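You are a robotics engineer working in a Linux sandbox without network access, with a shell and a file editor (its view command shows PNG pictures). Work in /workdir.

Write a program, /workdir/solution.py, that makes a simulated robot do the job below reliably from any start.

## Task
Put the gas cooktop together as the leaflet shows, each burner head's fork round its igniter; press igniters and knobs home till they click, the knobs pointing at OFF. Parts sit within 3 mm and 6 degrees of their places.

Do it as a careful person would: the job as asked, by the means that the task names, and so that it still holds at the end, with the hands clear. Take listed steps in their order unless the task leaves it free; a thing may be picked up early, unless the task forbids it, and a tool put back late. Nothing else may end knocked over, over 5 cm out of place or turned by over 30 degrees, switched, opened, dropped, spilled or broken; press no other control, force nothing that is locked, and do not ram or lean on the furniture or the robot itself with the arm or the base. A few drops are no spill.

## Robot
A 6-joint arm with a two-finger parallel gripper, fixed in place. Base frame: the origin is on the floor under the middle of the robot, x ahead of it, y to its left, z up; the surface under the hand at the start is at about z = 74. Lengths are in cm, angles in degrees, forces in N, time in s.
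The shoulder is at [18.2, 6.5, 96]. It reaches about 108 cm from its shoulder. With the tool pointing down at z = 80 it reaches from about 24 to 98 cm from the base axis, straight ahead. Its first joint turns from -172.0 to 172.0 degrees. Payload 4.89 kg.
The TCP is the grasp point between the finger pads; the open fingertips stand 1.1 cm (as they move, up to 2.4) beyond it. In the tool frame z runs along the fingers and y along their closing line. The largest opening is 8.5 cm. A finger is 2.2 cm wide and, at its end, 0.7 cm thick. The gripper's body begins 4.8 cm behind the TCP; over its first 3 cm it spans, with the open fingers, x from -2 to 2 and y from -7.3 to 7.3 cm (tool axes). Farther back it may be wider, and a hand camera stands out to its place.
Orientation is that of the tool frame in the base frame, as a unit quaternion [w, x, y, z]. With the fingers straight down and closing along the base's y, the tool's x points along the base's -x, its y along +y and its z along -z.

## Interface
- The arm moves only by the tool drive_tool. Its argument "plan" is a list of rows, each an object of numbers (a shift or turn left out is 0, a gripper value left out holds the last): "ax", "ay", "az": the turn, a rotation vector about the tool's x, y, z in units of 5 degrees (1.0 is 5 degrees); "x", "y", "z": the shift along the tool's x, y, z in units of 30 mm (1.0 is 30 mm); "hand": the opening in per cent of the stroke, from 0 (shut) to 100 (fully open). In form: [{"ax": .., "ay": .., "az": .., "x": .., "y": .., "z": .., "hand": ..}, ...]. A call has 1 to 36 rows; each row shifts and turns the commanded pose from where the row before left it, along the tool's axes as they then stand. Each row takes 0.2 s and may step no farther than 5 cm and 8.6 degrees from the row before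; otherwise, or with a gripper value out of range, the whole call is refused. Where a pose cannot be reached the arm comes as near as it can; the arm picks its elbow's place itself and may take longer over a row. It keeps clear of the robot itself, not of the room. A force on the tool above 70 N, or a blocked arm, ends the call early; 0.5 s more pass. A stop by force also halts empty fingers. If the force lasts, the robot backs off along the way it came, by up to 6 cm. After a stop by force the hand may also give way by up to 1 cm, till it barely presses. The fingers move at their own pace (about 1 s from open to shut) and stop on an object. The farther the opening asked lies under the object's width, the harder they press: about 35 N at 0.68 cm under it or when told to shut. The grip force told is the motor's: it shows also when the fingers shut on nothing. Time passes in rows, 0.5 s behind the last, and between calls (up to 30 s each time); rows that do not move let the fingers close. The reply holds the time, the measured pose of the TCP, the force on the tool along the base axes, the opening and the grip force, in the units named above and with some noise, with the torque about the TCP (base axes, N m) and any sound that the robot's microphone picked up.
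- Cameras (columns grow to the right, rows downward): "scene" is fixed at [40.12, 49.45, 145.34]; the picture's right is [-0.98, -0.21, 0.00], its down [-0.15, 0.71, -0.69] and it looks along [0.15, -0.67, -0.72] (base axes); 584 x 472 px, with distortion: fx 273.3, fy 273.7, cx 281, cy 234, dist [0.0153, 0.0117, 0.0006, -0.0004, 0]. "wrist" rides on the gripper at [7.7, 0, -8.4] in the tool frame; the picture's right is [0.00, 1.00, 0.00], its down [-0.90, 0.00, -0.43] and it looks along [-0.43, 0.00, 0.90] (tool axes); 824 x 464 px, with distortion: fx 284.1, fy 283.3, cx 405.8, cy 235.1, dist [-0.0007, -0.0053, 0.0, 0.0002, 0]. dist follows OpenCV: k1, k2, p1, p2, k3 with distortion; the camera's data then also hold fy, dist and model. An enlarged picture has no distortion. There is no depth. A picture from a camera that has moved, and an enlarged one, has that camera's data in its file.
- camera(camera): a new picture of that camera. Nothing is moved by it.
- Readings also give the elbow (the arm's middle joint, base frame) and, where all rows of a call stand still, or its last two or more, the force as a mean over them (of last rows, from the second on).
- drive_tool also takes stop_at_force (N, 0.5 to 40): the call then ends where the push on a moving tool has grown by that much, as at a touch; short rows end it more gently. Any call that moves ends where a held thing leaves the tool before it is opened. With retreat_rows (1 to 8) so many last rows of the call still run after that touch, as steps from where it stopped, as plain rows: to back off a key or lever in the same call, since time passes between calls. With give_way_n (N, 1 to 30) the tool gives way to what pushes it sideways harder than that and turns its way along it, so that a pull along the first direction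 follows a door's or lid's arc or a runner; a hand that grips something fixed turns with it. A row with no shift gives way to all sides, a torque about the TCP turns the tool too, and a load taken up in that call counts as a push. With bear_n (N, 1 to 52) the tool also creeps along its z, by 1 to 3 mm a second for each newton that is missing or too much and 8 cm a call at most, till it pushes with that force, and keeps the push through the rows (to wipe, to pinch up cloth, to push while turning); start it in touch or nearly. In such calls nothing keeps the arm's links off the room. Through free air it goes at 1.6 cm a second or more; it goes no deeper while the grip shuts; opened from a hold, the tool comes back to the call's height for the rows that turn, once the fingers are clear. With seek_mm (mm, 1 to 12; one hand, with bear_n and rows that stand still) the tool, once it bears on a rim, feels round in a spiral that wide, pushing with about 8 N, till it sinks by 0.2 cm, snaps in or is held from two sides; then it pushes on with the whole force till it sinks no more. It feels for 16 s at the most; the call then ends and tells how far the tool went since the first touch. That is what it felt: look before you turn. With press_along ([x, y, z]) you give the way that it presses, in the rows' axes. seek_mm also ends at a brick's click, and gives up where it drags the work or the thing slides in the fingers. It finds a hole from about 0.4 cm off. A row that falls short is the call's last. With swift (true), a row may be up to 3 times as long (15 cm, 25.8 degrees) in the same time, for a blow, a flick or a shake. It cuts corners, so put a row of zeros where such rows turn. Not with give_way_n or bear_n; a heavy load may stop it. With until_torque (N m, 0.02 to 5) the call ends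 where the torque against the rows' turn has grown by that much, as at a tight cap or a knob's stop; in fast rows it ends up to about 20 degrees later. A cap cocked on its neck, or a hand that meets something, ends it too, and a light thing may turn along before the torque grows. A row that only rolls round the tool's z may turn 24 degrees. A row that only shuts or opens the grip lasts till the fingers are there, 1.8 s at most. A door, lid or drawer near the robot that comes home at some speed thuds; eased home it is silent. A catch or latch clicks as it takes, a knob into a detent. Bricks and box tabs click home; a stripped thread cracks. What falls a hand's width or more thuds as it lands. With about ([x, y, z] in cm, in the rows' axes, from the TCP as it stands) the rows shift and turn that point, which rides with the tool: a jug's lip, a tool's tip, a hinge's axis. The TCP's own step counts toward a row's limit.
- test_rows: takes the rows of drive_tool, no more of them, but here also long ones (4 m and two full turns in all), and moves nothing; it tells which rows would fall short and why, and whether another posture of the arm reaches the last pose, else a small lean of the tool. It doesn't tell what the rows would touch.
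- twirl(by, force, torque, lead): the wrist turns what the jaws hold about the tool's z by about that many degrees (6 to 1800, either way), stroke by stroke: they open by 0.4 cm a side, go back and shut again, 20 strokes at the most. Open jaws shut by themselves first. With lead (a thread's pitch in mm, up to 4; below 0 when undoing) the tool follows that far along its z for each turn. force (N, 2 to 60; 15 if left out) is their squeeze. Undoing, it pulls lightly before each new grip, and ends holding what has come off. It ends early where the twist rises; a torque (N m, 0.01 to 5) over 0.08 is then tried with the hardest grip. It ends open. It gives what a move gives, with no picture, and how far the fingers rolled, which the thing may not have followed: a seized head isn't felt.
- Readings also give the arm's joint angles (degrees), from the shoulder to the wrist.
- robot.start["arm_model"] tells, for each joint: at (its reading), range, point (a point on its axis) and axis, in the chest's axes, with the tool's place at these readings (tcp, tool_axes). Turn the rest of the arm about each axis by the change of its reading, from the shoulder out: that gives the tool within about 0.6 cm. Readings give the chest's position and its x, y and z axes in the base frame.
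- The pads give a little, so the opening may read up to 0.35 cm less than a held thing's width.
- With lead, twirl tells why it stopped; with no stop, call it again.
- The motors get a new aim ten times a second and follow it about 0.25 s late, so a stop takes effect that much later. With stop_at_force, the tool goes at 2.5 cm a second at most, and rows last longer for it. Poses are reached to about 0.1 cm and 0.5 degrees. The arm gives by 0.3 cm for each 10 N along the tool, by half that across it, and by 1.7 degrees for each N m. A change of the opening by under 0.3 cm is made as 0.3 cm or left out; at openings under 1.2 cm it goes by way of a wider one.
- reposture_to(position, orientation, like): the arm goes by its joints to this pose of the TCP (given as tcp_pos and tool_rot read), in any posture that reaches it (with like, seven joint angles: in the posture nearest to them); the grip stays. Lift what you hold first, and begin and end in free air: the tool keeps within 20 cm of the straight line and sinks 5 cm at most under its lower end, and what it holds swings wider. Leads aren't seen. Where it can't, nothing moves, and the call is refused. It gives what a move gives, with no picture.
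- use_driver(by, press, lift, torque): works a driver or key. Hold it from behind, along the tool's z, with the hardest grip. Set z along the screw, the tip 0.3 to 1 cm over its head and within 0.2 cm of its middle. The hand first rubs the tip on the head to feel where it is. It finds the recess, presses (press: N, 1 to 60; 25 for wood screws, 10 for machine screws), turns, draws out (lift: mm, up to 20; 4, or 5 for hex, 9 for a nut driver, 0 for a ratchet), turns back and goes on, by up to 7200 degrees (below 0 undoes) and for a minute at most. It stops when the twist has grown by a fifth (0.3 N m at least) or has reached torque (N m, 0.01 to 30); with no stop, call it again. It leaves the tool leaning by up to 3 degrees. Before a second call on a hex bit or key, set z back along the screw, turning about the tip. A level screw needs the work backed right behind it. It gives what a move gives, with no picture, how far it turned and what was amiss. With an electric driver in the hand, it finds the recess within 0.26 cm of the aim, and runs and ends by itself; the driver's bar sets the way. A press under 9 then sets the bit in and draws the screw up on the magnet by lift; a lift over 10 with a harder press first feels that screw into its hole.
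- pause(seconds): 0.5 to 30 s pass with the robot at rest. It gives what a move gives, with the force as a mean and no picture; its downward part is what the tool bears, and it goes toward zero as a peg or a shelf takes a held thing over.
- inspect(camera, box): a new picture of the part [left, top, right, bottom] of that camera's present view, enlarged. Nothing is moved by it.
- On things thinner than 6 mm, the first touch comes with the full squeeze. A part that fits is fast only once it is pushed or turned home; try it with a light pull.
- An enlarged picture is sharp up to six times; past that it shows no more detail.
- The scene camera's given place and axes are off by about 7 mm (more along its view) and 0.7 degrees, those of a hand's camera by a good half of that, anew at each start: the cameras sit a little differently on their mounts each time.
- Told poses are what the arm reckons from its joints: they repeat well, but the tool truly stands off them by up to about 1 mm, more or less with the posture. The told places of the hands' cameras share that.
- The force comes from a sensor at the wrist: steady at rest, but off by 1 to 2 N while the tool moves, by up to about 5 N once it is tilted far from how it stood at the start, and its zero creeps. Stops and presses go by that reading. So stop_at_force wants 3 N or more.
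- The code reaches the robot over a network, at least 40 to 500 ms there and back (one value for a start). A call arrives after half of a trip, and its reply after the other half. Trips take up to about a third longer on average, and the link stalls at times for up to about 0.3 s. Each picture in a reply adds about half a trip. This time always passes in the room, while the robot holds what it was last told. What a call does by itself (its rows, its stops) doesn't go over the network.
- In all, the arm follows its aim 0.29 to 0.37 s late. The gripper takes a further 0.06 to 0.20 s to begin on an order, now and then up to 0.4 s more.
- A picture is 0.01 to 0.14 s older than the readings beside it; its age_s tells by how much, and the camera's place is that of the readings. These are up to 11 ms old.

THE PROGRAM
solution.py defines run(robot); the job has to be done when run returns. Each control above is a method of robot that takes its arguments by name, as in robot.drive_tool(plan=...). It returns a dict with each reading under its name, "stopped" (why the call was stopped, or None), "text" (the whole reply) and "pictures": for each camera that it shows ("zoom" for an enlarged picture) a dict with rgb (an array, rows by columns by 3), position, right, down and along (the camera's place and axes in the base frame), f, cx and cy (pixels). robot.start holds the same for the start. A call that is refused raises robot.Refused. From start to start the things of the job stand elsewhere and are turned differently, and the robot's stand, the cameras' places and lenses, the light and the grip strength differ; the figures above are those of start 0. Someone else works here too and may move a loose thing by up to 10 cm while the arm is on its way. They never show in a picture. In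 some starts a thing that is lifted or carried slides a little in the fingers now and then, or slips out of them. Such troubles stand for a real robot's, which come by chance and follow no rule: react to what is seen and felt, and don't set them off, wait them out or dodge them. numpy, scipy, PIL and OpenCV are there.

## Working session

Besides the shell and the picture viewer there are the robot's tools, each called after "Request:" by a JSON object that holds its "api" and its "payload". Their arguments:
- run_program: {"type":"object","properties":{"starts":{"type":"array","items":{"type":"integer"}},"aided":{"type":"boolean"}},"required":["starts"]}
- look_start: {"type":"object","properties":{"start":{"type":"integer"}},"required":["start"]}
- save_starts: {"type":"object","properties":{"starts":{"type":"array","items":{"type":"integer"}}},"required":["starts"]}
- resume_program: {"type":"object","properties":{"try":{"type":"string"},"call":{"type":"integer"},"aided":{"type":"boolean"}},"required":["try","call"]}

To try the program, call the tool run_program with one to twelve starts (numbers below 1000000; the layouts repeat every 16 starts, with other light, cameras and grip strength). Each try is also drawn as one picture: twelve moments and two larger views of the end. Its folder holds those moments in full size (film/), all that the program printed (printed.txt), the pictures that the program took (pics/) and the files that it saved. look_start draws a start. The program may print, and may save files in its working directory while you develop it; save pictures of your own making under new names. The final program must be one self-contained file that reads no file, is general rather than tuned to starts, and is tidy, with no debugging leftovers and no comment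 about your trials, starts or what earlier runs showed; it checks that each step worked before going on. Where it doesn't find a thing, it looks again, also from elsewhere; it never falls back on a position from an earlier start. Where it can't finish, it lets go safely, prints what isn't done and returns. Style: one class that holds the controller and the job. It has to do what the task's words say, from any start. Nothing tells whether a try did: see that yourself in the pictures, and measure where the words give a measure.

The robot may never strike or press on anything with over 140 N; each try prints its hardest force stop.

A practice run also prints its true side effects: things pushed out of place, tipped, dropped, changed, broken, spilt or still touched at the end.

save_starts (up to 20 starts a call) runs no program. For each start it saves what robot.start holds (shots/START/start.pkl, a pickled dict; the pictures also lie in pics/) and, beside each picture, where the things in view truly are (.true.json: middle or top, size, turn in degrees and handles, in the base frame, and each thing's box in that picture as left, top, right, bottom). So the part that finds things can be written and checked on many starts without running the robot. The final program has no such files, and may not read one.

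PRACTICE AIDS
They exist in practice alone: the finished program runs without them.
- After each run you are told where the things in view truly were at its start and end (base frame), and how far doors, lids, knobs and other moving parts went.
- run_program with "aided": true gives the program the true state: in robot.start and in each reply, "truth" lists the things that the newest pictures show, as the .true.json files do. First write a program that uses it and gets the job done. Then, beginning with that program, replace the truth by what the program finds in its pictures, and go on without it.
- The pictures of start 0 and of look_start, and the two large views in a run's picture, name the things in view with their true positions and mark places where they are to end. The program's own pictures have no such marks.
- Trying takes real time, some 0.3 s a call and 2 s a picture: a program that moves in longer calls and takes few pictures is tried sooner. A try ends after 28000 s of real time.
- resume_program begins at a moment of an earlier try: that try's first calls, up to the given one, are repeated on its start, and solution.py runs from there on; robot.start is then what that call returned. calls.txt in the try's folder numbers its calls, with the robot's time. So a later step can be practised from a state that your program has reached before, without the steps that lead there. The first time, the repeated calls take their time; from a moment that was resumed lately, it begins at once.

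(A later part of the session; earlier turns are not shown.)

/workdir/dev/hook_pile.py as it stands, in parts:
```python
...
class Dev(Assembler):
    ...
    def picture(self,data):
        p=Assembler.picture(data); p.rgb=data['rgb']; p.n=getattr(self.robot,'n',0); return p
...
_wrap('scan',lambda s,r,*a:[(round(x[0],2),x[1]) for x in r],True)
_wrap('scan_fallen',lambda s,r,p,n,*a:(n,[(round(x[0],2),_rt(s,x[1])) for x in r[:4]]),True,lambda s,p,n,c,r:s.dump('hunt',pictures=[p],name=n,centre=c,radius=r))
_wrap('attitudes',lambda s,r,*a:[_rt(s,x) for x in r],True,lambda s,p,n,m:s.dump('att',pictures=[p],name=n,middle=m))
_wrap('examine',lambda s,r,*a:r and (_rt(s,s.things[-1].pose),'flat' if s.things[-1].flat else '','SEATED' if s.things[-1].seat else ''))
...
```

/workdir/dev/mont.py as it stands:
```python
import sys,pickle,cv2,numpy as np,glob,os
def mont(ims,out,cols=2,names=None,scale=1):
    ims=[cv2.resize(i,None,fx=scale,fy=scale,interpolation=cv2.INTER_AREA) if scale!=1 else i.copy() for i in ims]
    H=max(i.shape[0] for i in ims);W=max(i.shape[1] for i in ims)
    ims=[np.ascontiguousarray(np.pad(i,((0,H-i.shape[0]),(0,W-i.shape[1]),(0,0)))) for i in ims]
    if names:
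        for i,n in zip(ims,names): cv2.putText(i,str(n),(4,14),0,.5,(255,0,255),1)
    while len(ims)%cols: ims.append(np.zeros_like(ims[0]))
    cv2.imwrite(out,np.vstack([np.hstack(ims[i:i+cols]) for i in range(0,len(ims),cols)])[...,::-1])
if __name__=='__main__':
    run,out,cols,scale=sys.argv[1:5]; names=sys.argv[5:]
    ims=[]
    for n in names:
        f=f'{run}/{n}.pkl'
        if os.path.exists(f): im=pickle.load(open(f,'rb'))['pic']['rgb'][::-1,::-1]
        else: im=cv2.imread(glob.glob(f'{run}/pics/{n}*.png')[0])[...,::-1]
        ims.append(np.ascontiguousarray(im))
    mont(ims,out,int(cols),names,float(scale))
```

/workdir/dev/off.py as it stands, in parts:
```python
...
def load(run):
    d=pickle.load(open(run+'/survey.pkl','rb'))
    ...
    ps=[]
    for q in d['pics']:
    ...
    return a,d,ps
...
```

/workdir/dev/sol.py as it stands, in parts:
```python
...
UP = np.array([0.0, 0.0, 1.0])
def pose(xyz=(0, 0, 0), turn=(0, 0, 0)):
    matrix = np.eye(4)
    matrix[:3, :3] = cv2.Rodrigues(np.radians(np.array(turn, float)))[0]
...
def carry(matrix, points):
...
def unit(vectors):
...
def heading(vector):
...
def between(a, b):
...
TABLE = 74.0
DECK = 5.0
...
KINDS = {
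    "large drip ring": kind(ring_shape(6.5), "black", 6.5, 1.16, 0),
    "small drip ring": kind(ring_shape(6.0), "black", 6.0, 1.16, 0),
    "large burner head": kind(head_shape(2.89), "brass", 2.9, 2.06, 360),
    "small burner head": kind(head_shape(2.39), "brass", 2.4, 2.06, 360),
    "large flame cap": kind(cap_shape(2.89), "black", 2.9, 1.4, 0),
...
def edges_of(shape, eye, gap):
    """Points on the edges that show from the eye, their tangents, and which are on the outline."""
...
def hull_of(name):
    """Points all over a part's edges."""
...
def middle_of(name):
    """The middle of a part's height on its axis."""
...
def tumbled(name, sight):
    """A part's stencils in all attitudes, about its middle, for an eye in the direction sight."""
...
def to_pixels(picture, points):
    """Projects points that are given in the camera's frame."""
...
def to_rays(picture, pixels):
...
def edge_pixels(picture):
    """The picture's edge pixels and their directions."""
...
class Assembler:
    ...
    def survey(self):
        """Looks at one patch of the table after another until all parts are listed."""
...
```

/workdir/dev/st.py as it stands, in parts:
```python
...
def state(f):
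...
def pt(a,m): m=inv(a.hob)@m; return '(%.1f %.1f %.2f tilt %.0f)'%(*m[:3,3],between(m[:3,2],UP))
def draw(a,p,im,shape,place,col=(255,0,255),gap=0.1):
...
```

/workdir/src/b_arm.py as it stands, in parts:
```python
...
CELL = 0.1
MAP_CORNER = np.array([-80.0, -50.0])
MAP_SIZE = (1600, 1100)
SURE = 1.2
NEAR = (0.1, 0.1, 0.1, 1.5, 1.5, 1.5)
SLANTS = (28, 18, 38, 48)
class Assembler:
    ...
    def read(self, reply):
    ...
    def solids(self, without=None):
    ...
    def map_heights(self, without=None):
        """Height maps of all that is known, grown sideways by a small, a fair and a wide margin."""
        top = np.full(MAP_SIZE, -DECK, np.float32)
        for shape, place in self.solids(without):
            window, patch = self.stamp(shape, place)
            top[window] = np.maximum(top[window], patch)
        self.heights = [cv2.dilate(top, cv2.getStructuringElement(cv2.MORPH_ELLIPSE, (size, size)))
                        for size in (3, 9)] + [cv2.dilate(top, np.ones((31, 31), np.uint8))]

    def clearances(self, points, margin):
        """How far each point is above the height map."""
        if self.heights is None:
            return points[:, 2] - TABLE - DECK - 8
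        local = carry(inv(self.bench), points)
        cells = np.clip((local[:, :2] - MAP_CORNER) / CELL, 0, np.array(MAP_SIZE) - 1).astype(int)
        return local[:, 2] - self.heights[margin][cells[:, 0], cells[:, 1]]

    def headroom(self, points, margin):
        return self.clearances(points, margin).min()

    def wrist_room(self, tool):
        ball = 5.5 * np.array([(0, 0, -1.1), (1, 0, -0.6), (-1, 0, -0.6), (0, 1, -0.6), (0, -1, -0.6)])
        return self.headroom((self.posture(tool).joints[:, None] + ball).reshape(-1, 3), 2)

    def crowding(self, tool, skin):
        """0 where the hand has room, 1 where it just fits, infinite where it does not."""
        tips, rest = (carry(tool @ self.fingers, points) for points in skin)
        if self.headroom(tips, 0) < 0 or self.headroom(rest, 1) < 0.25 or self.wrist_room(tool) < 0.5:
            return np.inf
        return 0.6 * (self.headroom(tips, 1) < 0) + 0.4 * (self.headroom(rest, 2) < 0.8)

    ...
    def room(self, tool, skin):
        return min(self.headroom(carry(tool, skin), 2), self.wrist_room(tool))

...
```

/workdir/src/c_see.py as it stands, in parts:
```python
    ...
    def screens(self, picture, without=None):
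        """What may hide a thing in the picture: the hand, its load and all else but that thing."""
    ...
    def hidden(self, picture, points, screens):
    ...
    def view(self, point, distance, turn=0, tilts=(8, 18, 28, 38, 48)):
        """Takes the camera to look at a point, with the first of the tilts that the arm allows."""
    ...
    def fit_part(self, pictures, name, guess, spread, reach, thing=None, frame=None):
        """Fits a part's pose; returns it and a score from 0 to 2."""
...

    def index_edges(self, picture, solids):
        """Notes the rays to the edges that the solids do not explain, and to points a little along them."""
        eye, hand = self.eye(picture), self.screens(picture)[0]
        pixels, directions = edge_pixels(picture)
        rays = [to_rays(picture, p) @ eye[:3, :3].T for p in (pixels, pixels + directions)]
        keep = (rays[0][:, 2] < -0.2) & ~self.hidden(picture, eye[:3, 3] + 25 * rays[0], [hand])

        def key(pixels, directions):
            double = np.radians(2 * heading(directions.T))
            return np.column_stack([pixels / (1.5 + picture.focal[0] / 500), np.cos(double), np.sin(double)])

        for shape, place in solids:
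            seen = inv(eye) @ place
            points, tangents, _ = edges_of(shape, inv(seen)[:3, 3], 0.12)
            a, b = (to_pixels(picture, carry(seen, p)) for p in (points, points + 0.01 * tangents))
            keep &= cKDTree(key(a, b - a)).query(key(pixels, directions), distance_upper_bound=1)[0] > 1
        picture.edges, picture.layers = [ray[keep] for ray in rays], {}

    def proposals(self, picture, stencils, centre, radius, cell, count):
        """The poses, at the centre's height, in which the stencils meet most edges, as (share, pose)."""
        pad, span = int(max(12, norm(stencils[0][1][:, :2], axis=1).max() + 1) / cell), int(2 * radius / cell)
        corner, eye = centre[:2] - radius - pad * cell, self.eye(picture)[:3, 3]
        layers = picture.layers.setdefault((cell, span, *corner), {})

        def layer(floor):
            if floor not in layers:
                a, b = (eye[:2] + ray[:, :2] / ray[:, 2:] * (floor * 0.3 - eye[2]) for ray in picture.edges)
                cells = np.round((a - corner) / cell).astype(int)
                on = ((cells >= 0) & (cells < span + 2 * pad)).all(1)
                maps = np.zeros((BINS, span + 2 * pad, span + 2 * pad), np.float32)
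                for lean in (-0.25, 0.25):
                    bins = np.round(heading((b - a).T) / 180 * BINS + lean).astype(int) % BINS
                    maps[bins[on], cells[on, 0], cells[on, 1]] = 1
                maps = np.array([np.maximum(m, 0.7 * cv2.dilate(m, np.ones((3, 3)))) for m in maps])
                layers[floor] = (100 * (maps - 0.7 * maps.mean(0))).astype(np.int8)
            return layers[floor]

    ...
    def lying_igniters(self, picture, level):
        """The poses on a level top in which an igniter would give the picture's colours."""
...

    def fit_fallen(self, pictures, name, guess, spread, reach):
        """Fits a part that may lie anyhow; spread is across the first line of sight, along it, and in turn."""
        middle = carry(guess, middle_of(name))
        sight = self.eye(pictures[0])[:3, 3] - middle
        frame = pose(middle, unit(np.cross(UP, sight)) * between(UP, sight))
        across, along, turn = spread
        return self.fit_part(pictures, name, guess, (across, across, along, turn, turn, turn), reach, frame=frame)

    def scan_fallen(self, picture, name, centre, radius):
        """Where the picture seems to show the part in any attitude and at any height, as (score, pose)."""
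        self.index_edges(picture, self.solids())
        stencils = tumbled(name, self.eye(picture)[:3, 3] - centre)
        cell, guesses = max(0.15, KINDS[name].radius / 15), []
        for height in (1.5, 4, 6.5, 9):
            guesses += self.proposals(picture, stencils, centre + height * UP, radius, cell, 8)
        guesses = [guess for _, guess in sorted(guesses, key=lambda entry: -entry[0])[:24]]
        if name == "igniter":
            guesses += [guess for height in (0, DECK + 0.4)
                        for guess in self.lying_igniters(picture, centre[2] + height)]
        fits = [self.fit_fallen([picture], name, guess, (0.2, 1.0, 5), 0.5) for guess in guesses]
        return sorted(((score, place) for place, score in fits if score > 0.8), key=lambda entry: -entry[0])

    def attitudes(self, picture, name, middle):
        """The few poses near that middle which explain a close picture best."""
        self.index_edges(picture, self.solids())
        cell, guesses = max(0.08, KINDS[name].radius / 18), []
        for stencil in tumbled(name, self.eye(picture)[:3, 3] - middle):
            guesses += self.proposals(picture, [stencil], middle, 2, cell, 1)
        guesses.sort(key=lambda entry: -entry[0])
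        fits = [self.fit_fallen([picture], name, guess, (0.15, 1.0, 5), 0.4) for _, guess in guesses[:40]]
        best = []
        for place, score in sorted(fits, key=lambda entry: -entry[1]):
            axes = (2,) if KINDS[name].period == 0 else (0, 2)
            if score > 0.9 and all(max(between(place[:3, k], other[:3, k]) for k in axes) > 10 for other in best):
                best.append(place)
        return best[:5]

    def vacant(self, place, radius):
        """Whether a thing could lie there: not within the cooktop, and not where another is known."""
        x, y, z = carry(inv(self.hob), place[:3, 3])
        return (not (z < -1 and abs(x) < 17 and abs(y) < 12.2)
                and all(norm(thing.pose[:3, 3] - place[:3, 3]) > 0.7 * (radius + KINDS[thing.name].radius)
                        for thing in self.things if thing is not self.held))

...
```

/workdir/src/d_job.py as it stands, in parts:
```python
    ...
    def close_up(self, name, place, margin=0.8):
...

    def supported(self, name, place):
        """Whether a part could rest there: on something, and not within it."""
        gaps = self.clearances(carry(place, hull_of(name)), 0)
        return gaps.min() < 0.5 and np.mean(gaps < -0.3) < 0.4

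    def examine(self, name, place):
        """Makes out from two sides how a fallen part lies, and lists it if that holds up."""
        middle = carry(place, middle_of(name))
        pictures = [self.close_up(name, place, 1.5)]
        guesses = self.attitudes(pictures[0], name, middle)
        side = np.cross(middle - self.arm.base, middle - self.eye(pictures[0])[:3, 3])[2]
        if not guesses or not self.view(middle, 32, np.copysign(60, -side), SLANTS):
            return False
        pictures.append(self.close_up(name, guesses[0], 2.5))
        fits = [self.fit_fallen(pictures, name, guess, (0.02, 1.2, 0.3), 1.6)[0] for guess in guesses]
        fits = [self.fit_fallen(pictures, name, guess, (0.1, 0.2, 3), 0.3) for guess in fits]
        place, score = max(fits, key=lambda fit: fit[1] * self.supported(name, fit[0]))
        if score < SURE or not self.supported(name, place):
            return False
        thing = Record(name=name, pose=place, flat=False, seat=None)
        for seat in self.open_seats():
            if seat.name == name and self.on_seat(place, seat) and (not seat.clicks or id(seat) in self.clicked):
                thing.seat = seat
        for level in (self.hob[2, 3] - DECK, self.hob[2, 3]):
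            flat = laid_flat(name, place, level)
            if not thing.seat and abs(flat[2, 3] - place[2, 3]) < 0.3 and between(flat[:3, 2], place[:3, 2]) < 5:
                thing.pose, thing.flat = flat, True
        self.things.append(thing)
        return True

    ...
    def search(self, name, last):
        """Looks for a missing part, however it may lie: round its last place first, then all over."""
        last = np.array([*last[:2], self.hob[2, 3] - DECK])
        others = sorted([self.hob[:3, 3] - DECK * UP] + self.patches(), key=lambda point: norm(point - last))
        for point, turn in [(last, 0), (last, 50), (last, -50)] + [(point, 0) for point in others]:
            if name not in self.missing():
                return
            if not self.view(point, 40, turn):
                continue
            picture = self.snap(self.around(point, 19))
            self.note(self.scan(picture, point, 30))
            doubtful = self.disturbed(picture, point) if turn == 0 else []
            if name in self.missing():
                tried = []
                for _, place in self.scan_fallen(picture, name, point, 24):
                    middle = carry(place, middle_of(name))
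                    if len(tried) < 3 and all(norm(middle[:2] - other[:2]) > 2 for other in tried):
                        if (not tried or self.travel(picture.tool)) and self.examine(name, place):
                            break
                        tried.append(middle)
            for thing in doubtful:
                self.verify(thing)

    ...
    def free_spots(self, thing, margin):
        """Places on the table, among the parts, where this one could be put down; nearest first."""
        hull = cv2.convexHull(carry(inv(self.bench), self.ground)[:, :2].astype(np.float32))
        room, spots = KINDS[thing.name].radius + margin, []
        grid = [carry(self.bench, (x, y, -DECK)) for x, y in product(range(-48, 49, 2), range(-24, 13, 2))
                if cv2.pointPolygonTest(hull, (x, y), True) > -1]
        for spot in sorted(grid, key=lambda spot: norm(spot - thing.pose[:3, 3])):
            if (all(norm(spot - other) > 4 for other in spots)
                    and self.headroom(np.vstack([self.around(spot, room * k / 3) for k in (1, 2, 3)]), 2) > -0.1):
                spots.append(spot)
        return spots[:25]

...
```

View /workdir/v/a.png

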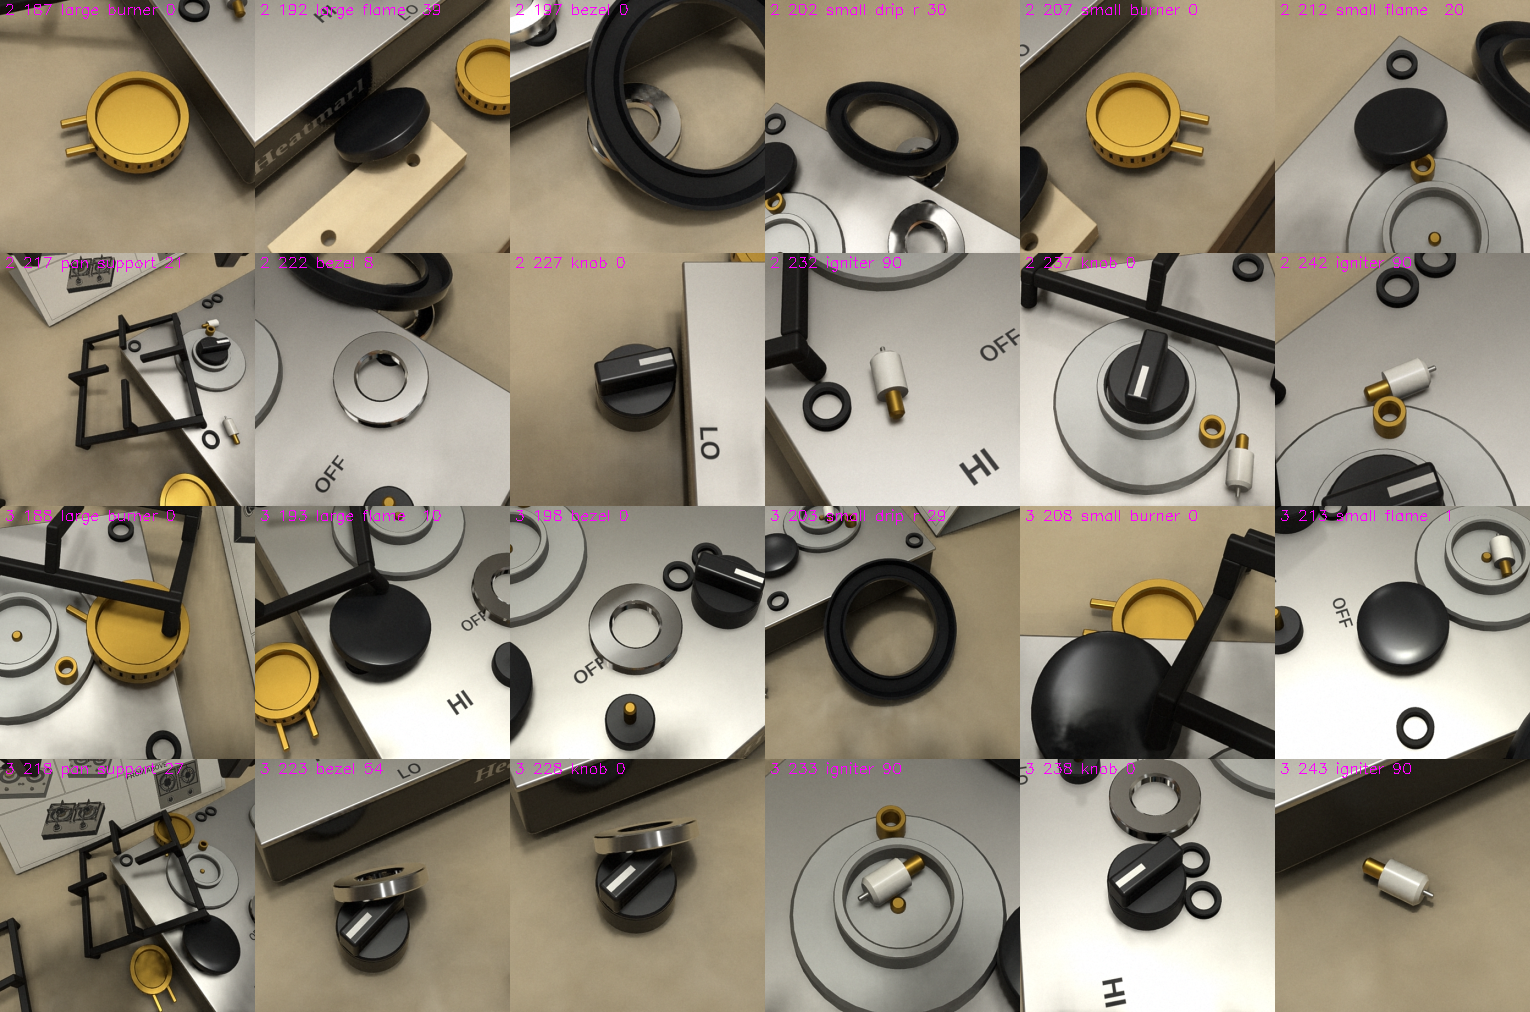

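```bash
cd /workdir && python3 - <<'P'
s=open('src/c_see.py').read()
def rep(a,b):
    global s
    assert s.count(a)==1,(a,s.count(a))
    s=s.replace(a,b)
def swap(a,b,new):
    global s
    i=s.index(a); j=s.index(b,i) if b else len(s)
    s=s[:i]+new+s[j:]
swap('    def index_edges(','    def proposals(','''    def explained(self, picture, shape, place, within):
        """Which of the picture's edge pixels lie on the shape's edges, within so many cm."""
        seen = inv(self.eye(picture)) @ place
        points, tangents, _ = edges_of(shape, inv(seen)[:3, 3], within)
        a, b = (to_pixels(picture, carry(seen, p)) for p in (points, points + 0.01 * tangents))
        reach = 1 + within * picture.focal[0] / norm(seen[:3, 3])

        def key(pixels, directions):
            double = np.radians(2 * heading(directions.T))
            return np.column_stack([pixels / reach, np.cos(double), np.sin(double)])

        return cKDTree(key(a, b - a)).query(key(*picture.edges), distance_upper_bound=1)[0] < 1

    def index_edges(self, picture, solids):
        """Notes the picture's edges that neither the hand nor the solids explain, and the rays to them."""
        eye, hand = self.eye(picture), self.screens(picture)[0]
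        pixels, directions = picture.edges = edge_pixels(picture)
        rays = [to_rays(picture, p) @ eye[:3, :3].T for p in (pixels, pixels + directions)]
        keep = (rays[0][:, 2] < -0.2) & ~self.hidden(picture, eye[:3, 3] + 25 * rays[0], [hand])
        for shape, place in solids:
            keep &= ~self.explained(picture, shape, place, 0.12)
        picture.edges = pixels[keep], directions[keep]
        picture.rays, picture.layers = [ray[keep] for ray in rays], {}

    def evidence(self, pictures, name, place):
        """The length of the noted edges that a part in that pose explains, in parts of its girth."""
        lengths = [self.explained(picture, KINDS[name].shape, place, 0.05).sum() / picture.focal[0]
                   * norm((self.eye(picture) - place)[:3, 3]) for picture in pictures]
        return np.mean(lengths) / (2 * np.pi * KINDS[name].radius)

''')
rep("for ray in picture.edges)","for ray in picture.rays)")
swap('    def fit_fallen(','    def vacant(','''    def fit_fallen(self, pictures, name, guess, spread, reach):
        """Fits a part that may lie anyhow; spread is across the first line of sight, along it, and in turn."""
        middle = carry(guess, middle_of(name))
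        sight = self.eye(pictures[0])[:3, 3] - middle
        frame = pose(middle, unit(np.cross(UP, sight)) * between(UP, sight))
        across, along, turn = spread
        place, score = self.fit_part(pictures, name, guess, (across, across, along, turn, turn, turn), reach,
                                     frame=frame)
        return Record(place=place, score=score, weight=score and score * self.evidence(pictures, name, place))

    def scan_fallen(self, picture, name, centre, radius):
        """Where the picture seems to show the part, in any attitude and at any height; likeliest first."""
        self.index_edges(picture, self.solids())
        stencils = tumbled(name, self.eye(picture)[:3, 3] - centre)
        cell, guesses = max(0.15, KINDS[name].radius / 15), []
        for height in (1.5, 4, 6.5, 9):
            guesses += self.proposals(picture, stencils, centre + height * UP, radius, cell, 8)
        guesses = [guess for _, guess in sorted(guesses, key=lambda entry: -entry[0])[:24]]
        if name == "igniter":
            guesses += [guess for height in (0, DECK + 0.4)
                        for guess in self.lying_igniters(picture, centre[2] + height)]
        fits = [self.fit_fallen([picture], name, guess, (0.2, 1.0, 5), 0.5) for guess in guesses]
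        return sorted((fit for fit in fits if fit.score > 0.8 and fit.weight > 0.3), key=lambda fit: -fit.weight)

    def attitudes(self, picture, name, rough):
        """The few poses near a rough one that explain a close picture best."""
        self.index_edges(picture, self.solids())
        middle, guesses = carry(rough, middle_of(name)), [(1, rough)]
        for stencil in tumbled(name, self.eye(picture)[:3, 3] - middle):
            guesses += self.proposals(picture, [stencil], middle, 2, max(0.08, KINDS[name].radius / 18), 1)
        guesses.sort(key=lambda entry: -entry[0])
        fits = [self.fit_fallen([picture], name, guess, (0.15, 1.0, 5), 0.4) for _, guess in guesses[:40]]
        best, axes = [], (2,) if KINDS[name].period == 0 else (0, 2)
        for fit in sorted(fits, key=lambda fit: -fit.weight):
            if fit.score > 0.8 and all(max(between(fit.place[:3, k], other[:3, k]) for k in axes) > 7
                                       for other in best):
                best.append(fit.place)
        return best[:7]

    def triangulate(self, pictures, name, guesses):
        """The guess that fits two pictures best and rests on something without sinking into it."""
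        self.index_edges(pictures[1], self.solids())
        fits = []
        for guess in guesses:
            fit = self.fit_fallen(pictures, name, guess, (0.02, 1.2, 0.3), 1.6)
            for spread, reach in (((0.15, 0.3, 5), 0.6), ((0.08, 0.1, 2), 0.25)):
                fit = max(fit, self.fit_fallen(pictures, name, fit.place, spread, reach), key=lambda f: f.weight)
            hull = carry(fit.place, hull_of(name))
            if self.headroom(hull, FAIR) < 0.4 and self.headroom(hull, SUNK) > -0.35:
                fits.append(fit)
        return max(fits, key=lambda fit: fit.weight, default=Record(score=0))

''')
open('src/c_see.py','w').write(s)

s=open('src/b_arm.py').read()
rep('''        """Height maps of all that is known, grown sideways by a small, a fair and a wide margin."""''','''        """Height maps of all that is known: grown sideways by three margins, and shrunk."""''')
rep('''        self.heights = [cv2.dilate(top, cv2.getStructuringElement(cv2.MORPH_ELLIPSE, (size, size)))
                        for size in (3, 9)] + [cv2.dilate(top, np.ones((31, 31), np.uint8))]''','''        tight, fair = (cv2.getStructuringElement(cv2.MORPH_ELLIPSE, (size, size)) for size in (3, 9))
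        self.heights = {TIGHT: cv2.dilate(top, tight), FAIR: cv2.dilate(top, fair),
                        WIDE: cv2.dilate(top, np.ones((31, 31))), SUNK: cv2.erode(top, np.ones((11, 11)))}''')
rep("SURE = 1.2\n","TIGHT, FAIR, WIDE, SUNK = range(4)\nSURE = 1.2\n")
swap('    def clearances(','    def wrist_room','''    def headroom(self, points, margin):
        """How far the lowest of the points is above the height map."""
        if self.heights is None:
            return points[:, 2].min() - TABLE - DECK - 8
        local = carry(inv(self.bench), points)
        cells = np.clip((local[:, :2] - MAP_CORNER) / CELL, 0, np.array(MAP_SIZE) - 1).astype(int)
        return (local[:, 2] - self.heights[margin][cells[:, 0], cells[:, 1]]).min()

''')
rep(".reshape(-1, 3), 2)",".reshape(-1, 3), WIDE)")
rep("self.headroom(tips, 0) < 0 or self.headroom(rest, 1) < 0.25","self.headroom(tips, TIGHT) < 0 or self.headroom(rest, FAIR) < 0.25")
rep("(self.headroom(tips, 1) < 0) + 0.4 * (self.headroom(rest, 2) < 0.8)","(self.headroom(tips, FAIR) < 0) + 0.4 * (self.headroom(rest, WIDE) < 0.8)")
rep("self.headroom(carry(tool, skin), 2)","self.headroom(carry(tool, skin), WIDE)")
open('src/b_arm.py','w').write(s)

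s=open('src/d_job.py').read()
rep("for k in (1, 2, 3)]), 2) > -0.1","for k in (1, 2, 3)]), WIDE) > -0.1")
swap('    def supported(','        thing = Record(name=name, pose=place, flat=False','''    def examine(self, name, rough):
        """Makes out from two sides how a fallen part lies, and lists it if that holds up."""
        middle, first = carry(rough, middle_of(name)), self.close_up(name, rough, 1.5)
        guesses = self.attitudes(first, name, rough)
        side = np.cross(middle - self.arm.base, middle - self.eye(first)[:3, 3])[2]
        if not guesses or not self.view(middle, 32, np.copysign(60, -side), SLANTS):
            return False
        fit = self.triangulate([first, self.close_up(name, guesses[0], 2.5)], name, guesses)
        if fit.score < SURE:
            return False
        place = fit.place
''')
rep('''                for _, place in self.scan_fallen(picture, name, point, 24):
                    middle = carry(place, middle_of(name))''','''                for fit in self.scan_fallen(picture, name, point, 24):
                    middle = carry(fit.place, middle_of(name))''')
rep("self.examine(name, place):","self.examine(name, fit.place):")
open('src/d_job.py','w').write(s)
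P
sed -i "s/\[(round(x\[0\],2),_rt(s,x\[1\])) for x in r\[:4\]\]/[(round(x.score,2),round(x.weight,1),_rt(s,x.place)) for x in r[:4]]/; s/name=n,middle=m))/name=n,rough=m))\n_wrap('triangulate',lambda s,r,*a:r.score and (round(r.score,2),round(r.weight,1),_rt(s,r.place)),True,lambda s,p,n,g:s.dump('tri',pictures=p,name=n,guesses=g))/" dev/hook_dbg.py dev/hook_drop.py dev/hook_pile.py
dev/build.sh hook_dbg
cat > dev/t7.py <<'P'
from st import *
ims=[];names=[]
fs=sorted(glob.glob('/workdir/runs/016_start*/case*.pkl'))
if len(sys.argv)>1: fs=[fs[int(k)] for k in sys.argv[1].split(',')]
for f in fs:
    a,d,(w,p1,p2)=state(f); n=d['name']; c=np.array(d['truth']['centre']); t=time.process_time()
    r=a.scan_fallen(w,n,d['centre'],24); sight=unit(c-a.eye(w)[:3,3])
    off=[norm(np.cross(carry(x.place,middle_of(n))-c,sight)) for x in r]
    k=next((i for i,o in enumerate(off) if o<1.5),None); t1=time.process_time()
    s='%s %-12s tilt %d rank %s'%(f[-13:-4].replace('/case',' '),n[:14],d['truth']['tilt'],k)
    im=p2.rgb.copy()
    if k is not None:
        s+=' (%.2f %.1f)'%(r[k].score,r[k].weight)+' next %.1f'%next((x.weight for x,o in zip(r,off) if o>1.5),0)
        g=a.attitudes(p1,n,r[k].place); t2=time.process_time()
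        fit=a.triangulate([p1,p2],n,g)
        if fit.score:
            s+=' -> %.2f %.1f tilt %.0f err %s'%(fit.score,fit.weight,between(fit.place[:3,2],UP),carry(fit.place,middle_of(n))-c); draw(a,p2,im,KINDS[n].shape,fit.place)
        else: s+=' NONE '+str([pt(a,x) for x in g[:3]])
        s+=' t %.0f %.0f %.0f'%(t1-t,t2-t1,time.process_time()-t2)
    print(s,flush=True); ims.append(np.ascontiguousarray(im[::-1,::-1][:,180:644]))
mont(ims,sys.argv[2] if len(sys.argv)>2 else '/workdir/v/a.png',4,None,.8)
P
cd dev; export OMP_NUM_THREADS=1; (python3 t7.py 0,1,2,3,4,5,6,7,8,9,10,11 /workdir/v/a.png > /tmp/a.txt 2>&1 & python3 t7.py 12,13,14,15,16,17,18,19,20,21,22,23 /workdir/v/b.png > /tmp/b.txt 2>&1; wait); cat /tmp/a.txt /tmp/b.txt
```

```text
2 187 large burner h tilt 0 rank 0 (2.00 7.1) next 0.0 -> 1.93 10.1 tilt 1 err [-0.72 -0.34  0.15] t 11 5 4
2 192 large flame ca tilt 39 rank 0 (1.74 2.4) next 1.2 -> 1.79 3.3 tilt 39 err [-0.09  0.05 -0.  ] t 2 3 3
2 197 bezel        tilt 0 rank None
2 202 small drip rin tilt 30 rank 0 (1.41 5.4) next 0.6 -> 1.74 8.2 tilt 30 err [-0.15 -0.01  0.05] t 2 4 4
2 207 small burner h tilt 0 rank None
2 212 small flame ca tilt 20 rank 0 (1.85 3.0) next 1.9 -> 1.80 3.6 tilt 20 err [-0.13  0.    0.09] t 3 3 3
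2 217 pan support  tilt 21 rank 0 (1.81 9.8) next 1.2 -> 1.81 9.5 tilt 21 err [-0.11  0.02  0.08] t 4 6 4
2 222 bezel        tilt 8 rank 0 (1.84 5.0) next 1.9 -> 1.94 7.7 tilt 8 err [-0.12 -0.01  0.11] t 3 3 3
2 227 knob         tilt 0 rank 0 (1.96 5.4) next 1.7 -> 1.79 6.3 tilt 1 err [-0.1  -0.03  0.03] t 14 4 3
2 232 igniter      tilt 90 rank 0 (1.81 2.9) next 1.7 -> 1.95 4.4 tilt 90 err [-0.14  0.02  0.12] t 11 2 2
2 237 knob         tilt 0 rank 11 (1.63 1.2) next 5.7 NONE ['(-8.9 1.9 0.79 tilt 75)', '(-8.9 1.9 0.83 tilt 75)', '(-8.8 1.9 0.92 tilt 76)'] t 12 4 3
2 242 igniter      tilt 90 rank 2 (1.44 1.8) next 3.2 -> 1.89 3.6 tilt 90 err [-0.12  0.    0.04] t 12 2 2
3 188 large burner h tilt 0 rank 0 (1.30 2.7) next 0.0 -> 1.69 6.7 tilt 0 err [ 0.23 -0.77  0.15] t 11 5 4
3 193 large flame ca tilt 10 rank 0 (1.89 2.5) next 2.3 -> 1.75 3.4 tilt 9 err [ 0.12 -0.01  0.03] t 2 3 3
3 198 bezel        tilt 0 rank 0 (1.93 4.9) next 4.4 -> 1.95 7.4 tilt 2 err [ 0.11 -0.08 -0.02] t 3 3 3
3 203 small drip rin tilt 29 rank 0 (1.45 5.4) next 1.1 -> 1.83 10.6 tilt 29 err [ 0.07 -0.09  0.04] t 2 4 4
3 208 small burner h tilt 0 rank 0 (1.97 8.2) next 2.6 -> 1.86 8.9 tilt 1 err [ 0.53 -0.6   0.12] t 16 5 4
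3 213 small flame ca tilt 1 rank 4 (1.87 2.5) next 3.7 -> 1.76 4.0 tilt 2 err [ 0.15 -0.04  0.02] t 3 3 3
3 218 pan support  tilt 27 rank None
3 223 bezel        tilt 54 rank 2 (1.78 4.3) next 5.3 -> 1.88 4.8 tilt 54 err [ 0.11 -0.01 -0.  ] t 3 3 3
3 228 knob         tilt 0 rank 2 (1.66 3.8) next 5.6 -> 1.63 6.0 tilt 2 err [0.15 0.   0.02] t 13 4 3
3 233 igniter      tilt 90 rank 0 (1.85 2.2) next 1.6 -> 1.95 4.1 tilt 89 err [ 0.1  -0.    0.13] t 9 2 2
3 238 knob         tilt 0 rank 0 (1.96 5.0) next 3.7 -> 1.86 7.4 tilt 0 err [0.12 0.03 0.04] t 12 4 3
3 243 igniter      tilt 90 rank 0 (1.84 2.5) next 1.5 -> 1.76 3.6 tilt 89 err [ 0.12  0.01 -0.02] t 7 2 2
```

```bash
cd /workdir/dev && cat > t8.py <<'P'
from st import *
ims=[]
for f in sys.argv[1:]:
    a,d,(w,p1,p2)=state('/workdir/runs/016_start%s.pkl'%f.replace('_','/case')); n=d['name']; c=np.array(d['truth']['centre'])
    a.index_edges(w,a.solids()); st=tumbled(n,a.eye(w)[:3,3]-d['centre']); cell=max(0.15, KINDS[n].radius / 15); g=[]
    for h in (1.5,4,6.5,9): g+=a.proposals(w,st,d['centre']+h*UP,24,cell,8)
    g.sort(key=lambda e:-e[0]); print(n,pt(a,pose(c)))
    im=w.rgb.copy()
    for u,v in w.edges[0].astype(int): im[v,u]=(0,255,255)
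    for s,m in g[:9]:
        fit=a.fit_fallen([w],n,m,(0.2,1,5),.5); print('  %.2f'%s,pt(a,m),'->',pt(a,fit.place),'%.2f %.1f'%(fit.score,fit.weight))
    draw(a,w,im,KINDS[n].shape,g[0][1]); ims.append(im[::-1,::-1])
mont(ims,'/workdir/v/a.png',2)
P
python3 t8.py 2_207 2_237 3_218
```

```text
small burner head (10.8 -17.6 -4.02 tilt 0)
  0.69 (10.7 -17.3 -2.55 tilt 160) -> (10.6 -17.1 -2.85 tilt 165) 0.00 0.0
  0.66 (11.2 -17.8 -0.05 tilt 160) -> (10.7 -17.2 -2.68 tilt 165) 0.00 0.0
  0.59 (36.2 -23.4 -3.48 tilt 92) -> (36.0 -23.4 -3.08 tilt 83) 0.00 0.0
  0.58 (30.6 -23.3 -0.98 tilt 92) -> (30.7 -23.6 -1.68 tilt 89) 0.00 0.0
  0.58 (-7.5 -23.4 -3.48 tilt 92) -> (-7.6 -23.3 -3.53 tilt 89) 0.00 0.0
  0.57 (0.4 -24.8 -3.48 tilt 92) -> (1.1 -24.3 -1.79 tilt 89) 0.00 0.0
  0.57 (11.3 -23.4 -3.48 tilt 92) -> (11.3 -23.6 -3.36 tilt 89) 0.00 0.0
  0.57 (11.6 -14.3 -3.77 tilt 76) -> (12.1 -13.8 -3.38 tilt 83) 0.00 0.0
  0.56 (28.6 -25.6 3.95 tilt 88) -> (28.0 -25.6 5.43 tilt 91) 0.00 0.0
knob (-8.3 3.6 2.28 tilt 0)
  0.69 (-18.6 -5.9 5.46 tilt 172) -> (-18.7 -5.9 4.76 tilt 167) 0.00 0.0
  0.67 (-19.2 -6.1 2.96 tilt 172) -> (-18.8 -5.9 4.63 tilt 168) 0.00 0.0
  0.62 (-20.5 4.5 3.65 tilt 77) -> (-20.1 4.0 4.77 tilt 74) 1.54 2.4
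  0.62 (-21.6 4.7 1.15 tilt 77) -> (-21.8 4.6 1.05 tilt 70) 1.65 2.5
  0.61 (-23.2 5.9 -3.85 tilt 77) -> (-23.0 5.7 -2.97 tilt 73) 1.36 1.6
  0.60 (-22.3 5.3 -1.35 tilt 77) -> (-21.7 5.0 0.72 tilt 70) 1.72 2.5
  0.59 (-21.9 6.1 -1.35 tilt 77) -> (-21.2 5.7 0.86 tilt 70) 1.70 2.3
  0.57 (-12.8 -14.6 -5.00 tilt 8) -> (-12.8 -14.7 -5.13 tilt 2) 1.88 5.7
  0.56 (-20.1 4.7 -3.85 tilt 77) -> (-20.2 4.7 -4.16 tilt 77) 1.10 1.1
pan support (-16.4 8.3 0.72 tilt 0)
  0.51 (-18.2 15.1 -4.45 tilt 71) -> (-18.5 15.4 -5.98 tilt 70) 0.90 0.7
  0.48 (-17.9 14.0 -1.95 tilt 71) -> (-17.6 13.6 -1.30 tilt 74) 0.65 0.6
  0.48 (1.9 15.0 -4.56 tilt 69) -> (1.8 15.1 -4.39 tilt 66) 1.16 1.6
  0.47 (-16.1 16.5 -1.95 tilt 71) -> (-16.3 16.5 -2.50 tilt 73) 1.03 1.1
  0.46 (-0.6 14.0 -2.06 tilt 69) -> (-0.5 14.5 -2.75 tilt 67) 1.08 1.3
  0.46 (-15.8 12.6 0.55 tilt 71) -> (-15.7 12.5 0.64 tilt 70) 0.80 0.7
  0.46 (-1.7 12.9 0.44 tilt 69) -> (-1.9 12.9 1.15 tilt 67) 0.86 0.7
  0.45 (-16.5 15.4 0.55 tilt 71) -> (-16.3 15.2 0.45 tilt 72) 0.87 0.9
  0.44 (-2.1 11.9 2.94 tilt 69) -> (-2.3 12.1 3.18 tilt 67) 0.90 0.7
```

View /workdir/v/a.png

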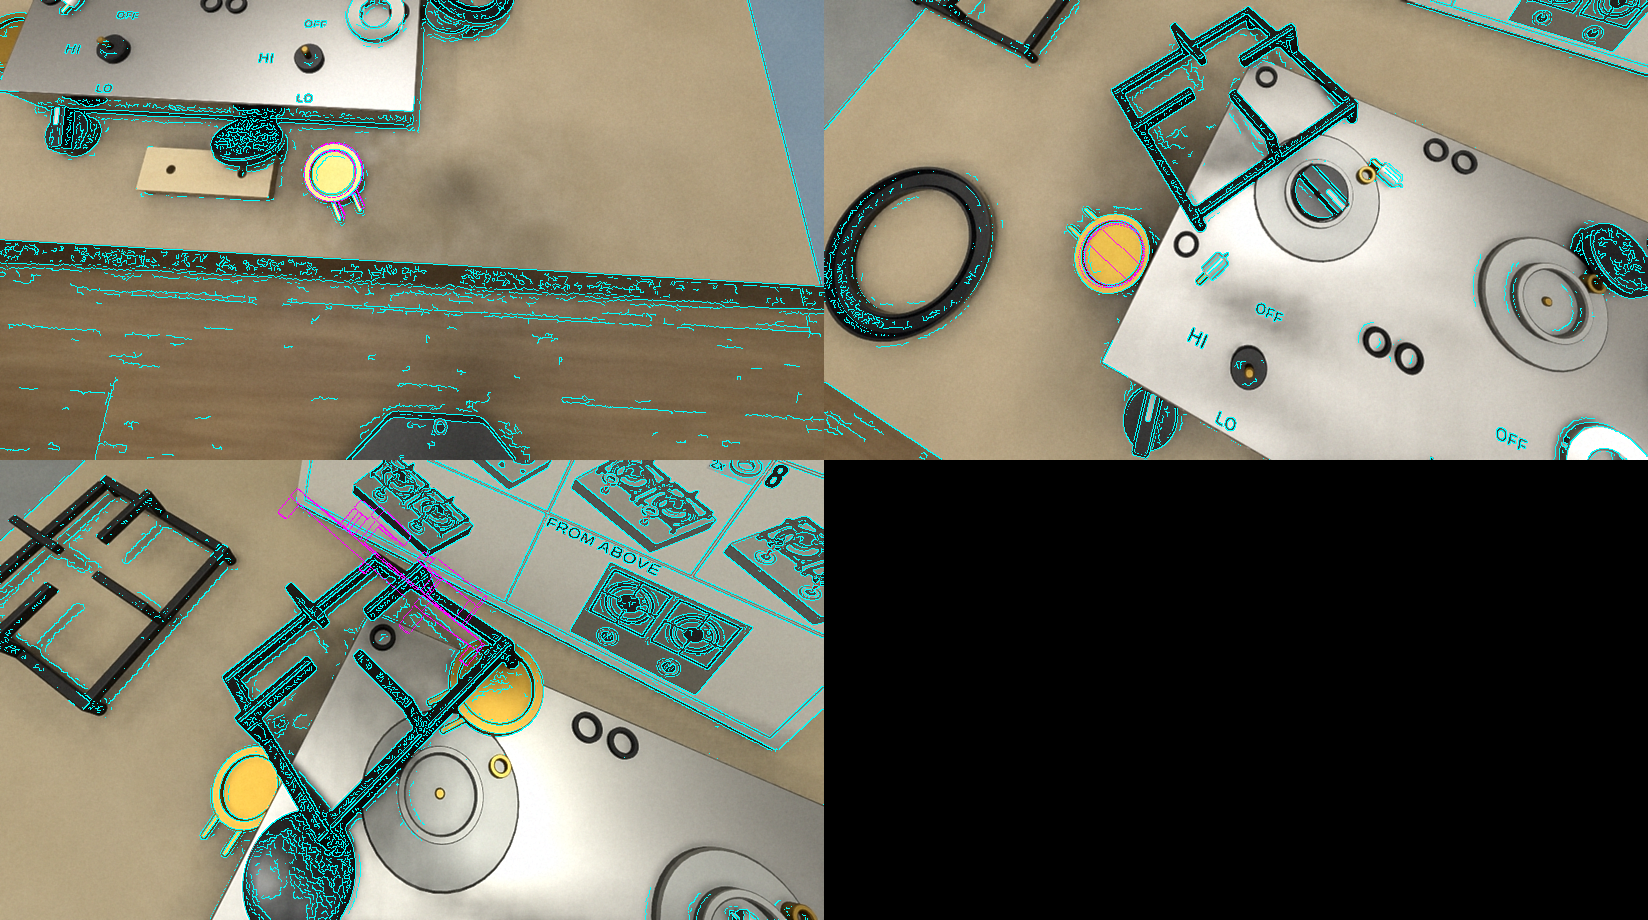

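```bash
cd /workdir/dev && cat > t9.py <<'P'
from st import *
def noise(rgb):
    rgb=rgb.astype(np.float32); g=rgb.mean(-1); out=[]
    r=g-cv2.GaussianBlur(g,(0,0),1.5); m=cv2.GaussianBlur(g,(0,0),2); c=rgb[...,0]-rgb[...,2]; rc=c-cv2.GaussianBlur(c,(0,0),1.5)
    for lo,hi in((0,20),(20,40),(40,80),(80,140),(140,220)):
        k=(m>=lo)&(m<hi); out.append('%.1f/%.1f'%(1.48*np.median(abs(r[k])),1.48*np.median(abs(rc[k]))) if k.sum()>300 else '-')
    return out
for f in ['016_start2/case217','016_start3/case218']:
    d=pickle.load(open(f'/workdir/runs/{f}.pkl','rb'))
    for p in d['pictures'][:2]: print(f,int(p['focal'][0]),noise(p['rgb']))
for s in range(1,9):
    d=pickle.load(open(f'/workdir/runs/012_start{s}/survey.pkl','rb')); q=d['pics'][d['n0']+1]['data']; print(s,int(q['f']),noise(q['rgb']),np.median(q['rgb'].reshape(-1,3),0))
ims=[pickle.load(open(f'/workdir/shots/{s}/start.pkl','rb'))['pictures']['wrist']['rgb'][::-1,::-1] for s in range(16)]
mont(ims,'/workdir/v/a.png',4,None,.45)
P
python3 t9.py
```

```text
016_start2/case217 475 ['3.4/1.3', '4.9/1.5', '12.2/1.8', '2.2/1.3', '1.8/1.2']
016_start2/case217 563 ['2.7/1.2', '5.3/1.4', '10.2/1.7', '2.2/1.3', '1.8/1.2']
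016_start3/case218 478 ['2.4/1.1', '4.6/1.4', '11.8/1.8', '3.1/1.4', '1.7/1.1']
016_start3/case218 464 ['2.5/1.1', '5.2/1.5', '7.9/1.5', '1.9/1.1', '1.6/1.1']
1 513 ['3.0/0.9', '5.9/1.1', '6.5/1.5', '1.4/0.9', '1.3/0.8'] [146. 137. 115.]
2 505 ['3.0/1.1', '7.6/1.4', '4.8/1.6', '2.2/1.3', '1.7/1.2'] [162. 150. 127.]
3 518 ['4.2/1.1', '3.3/1.3', '7.1/1.6', '1.6/1.1', '1.7/1.1'] [133. 122. 102.]
4 477 ['5.2/1.2', '3.2/1.2', '4.0/1.4', '1.7/1.1', '1.5/1.0'] [132. 140. 126.]
5 509 ['2.9/1.2', '6.7/1.5', '6.1/1.8', '2.2/1.3', '1.7/1.2'] [165. 154. 124.]
6 509 ['2.9/1.0', '5.6/1.1', '6.1/1.6', '1.6/1.1', '1.4/1.0'] [154. 143. 116.]
7 509 ['3.7/0.9', '6.5/1.2', '3.7/1.5', '1.6/1.0', '1.4/0.9'] [154. 143. 118.]
8 511 ['3.1/1.3', '4.9/1.4', '6.0/1.7', '2.2/1.3', '2.0/1.3'] [150. 144. 129.]
```

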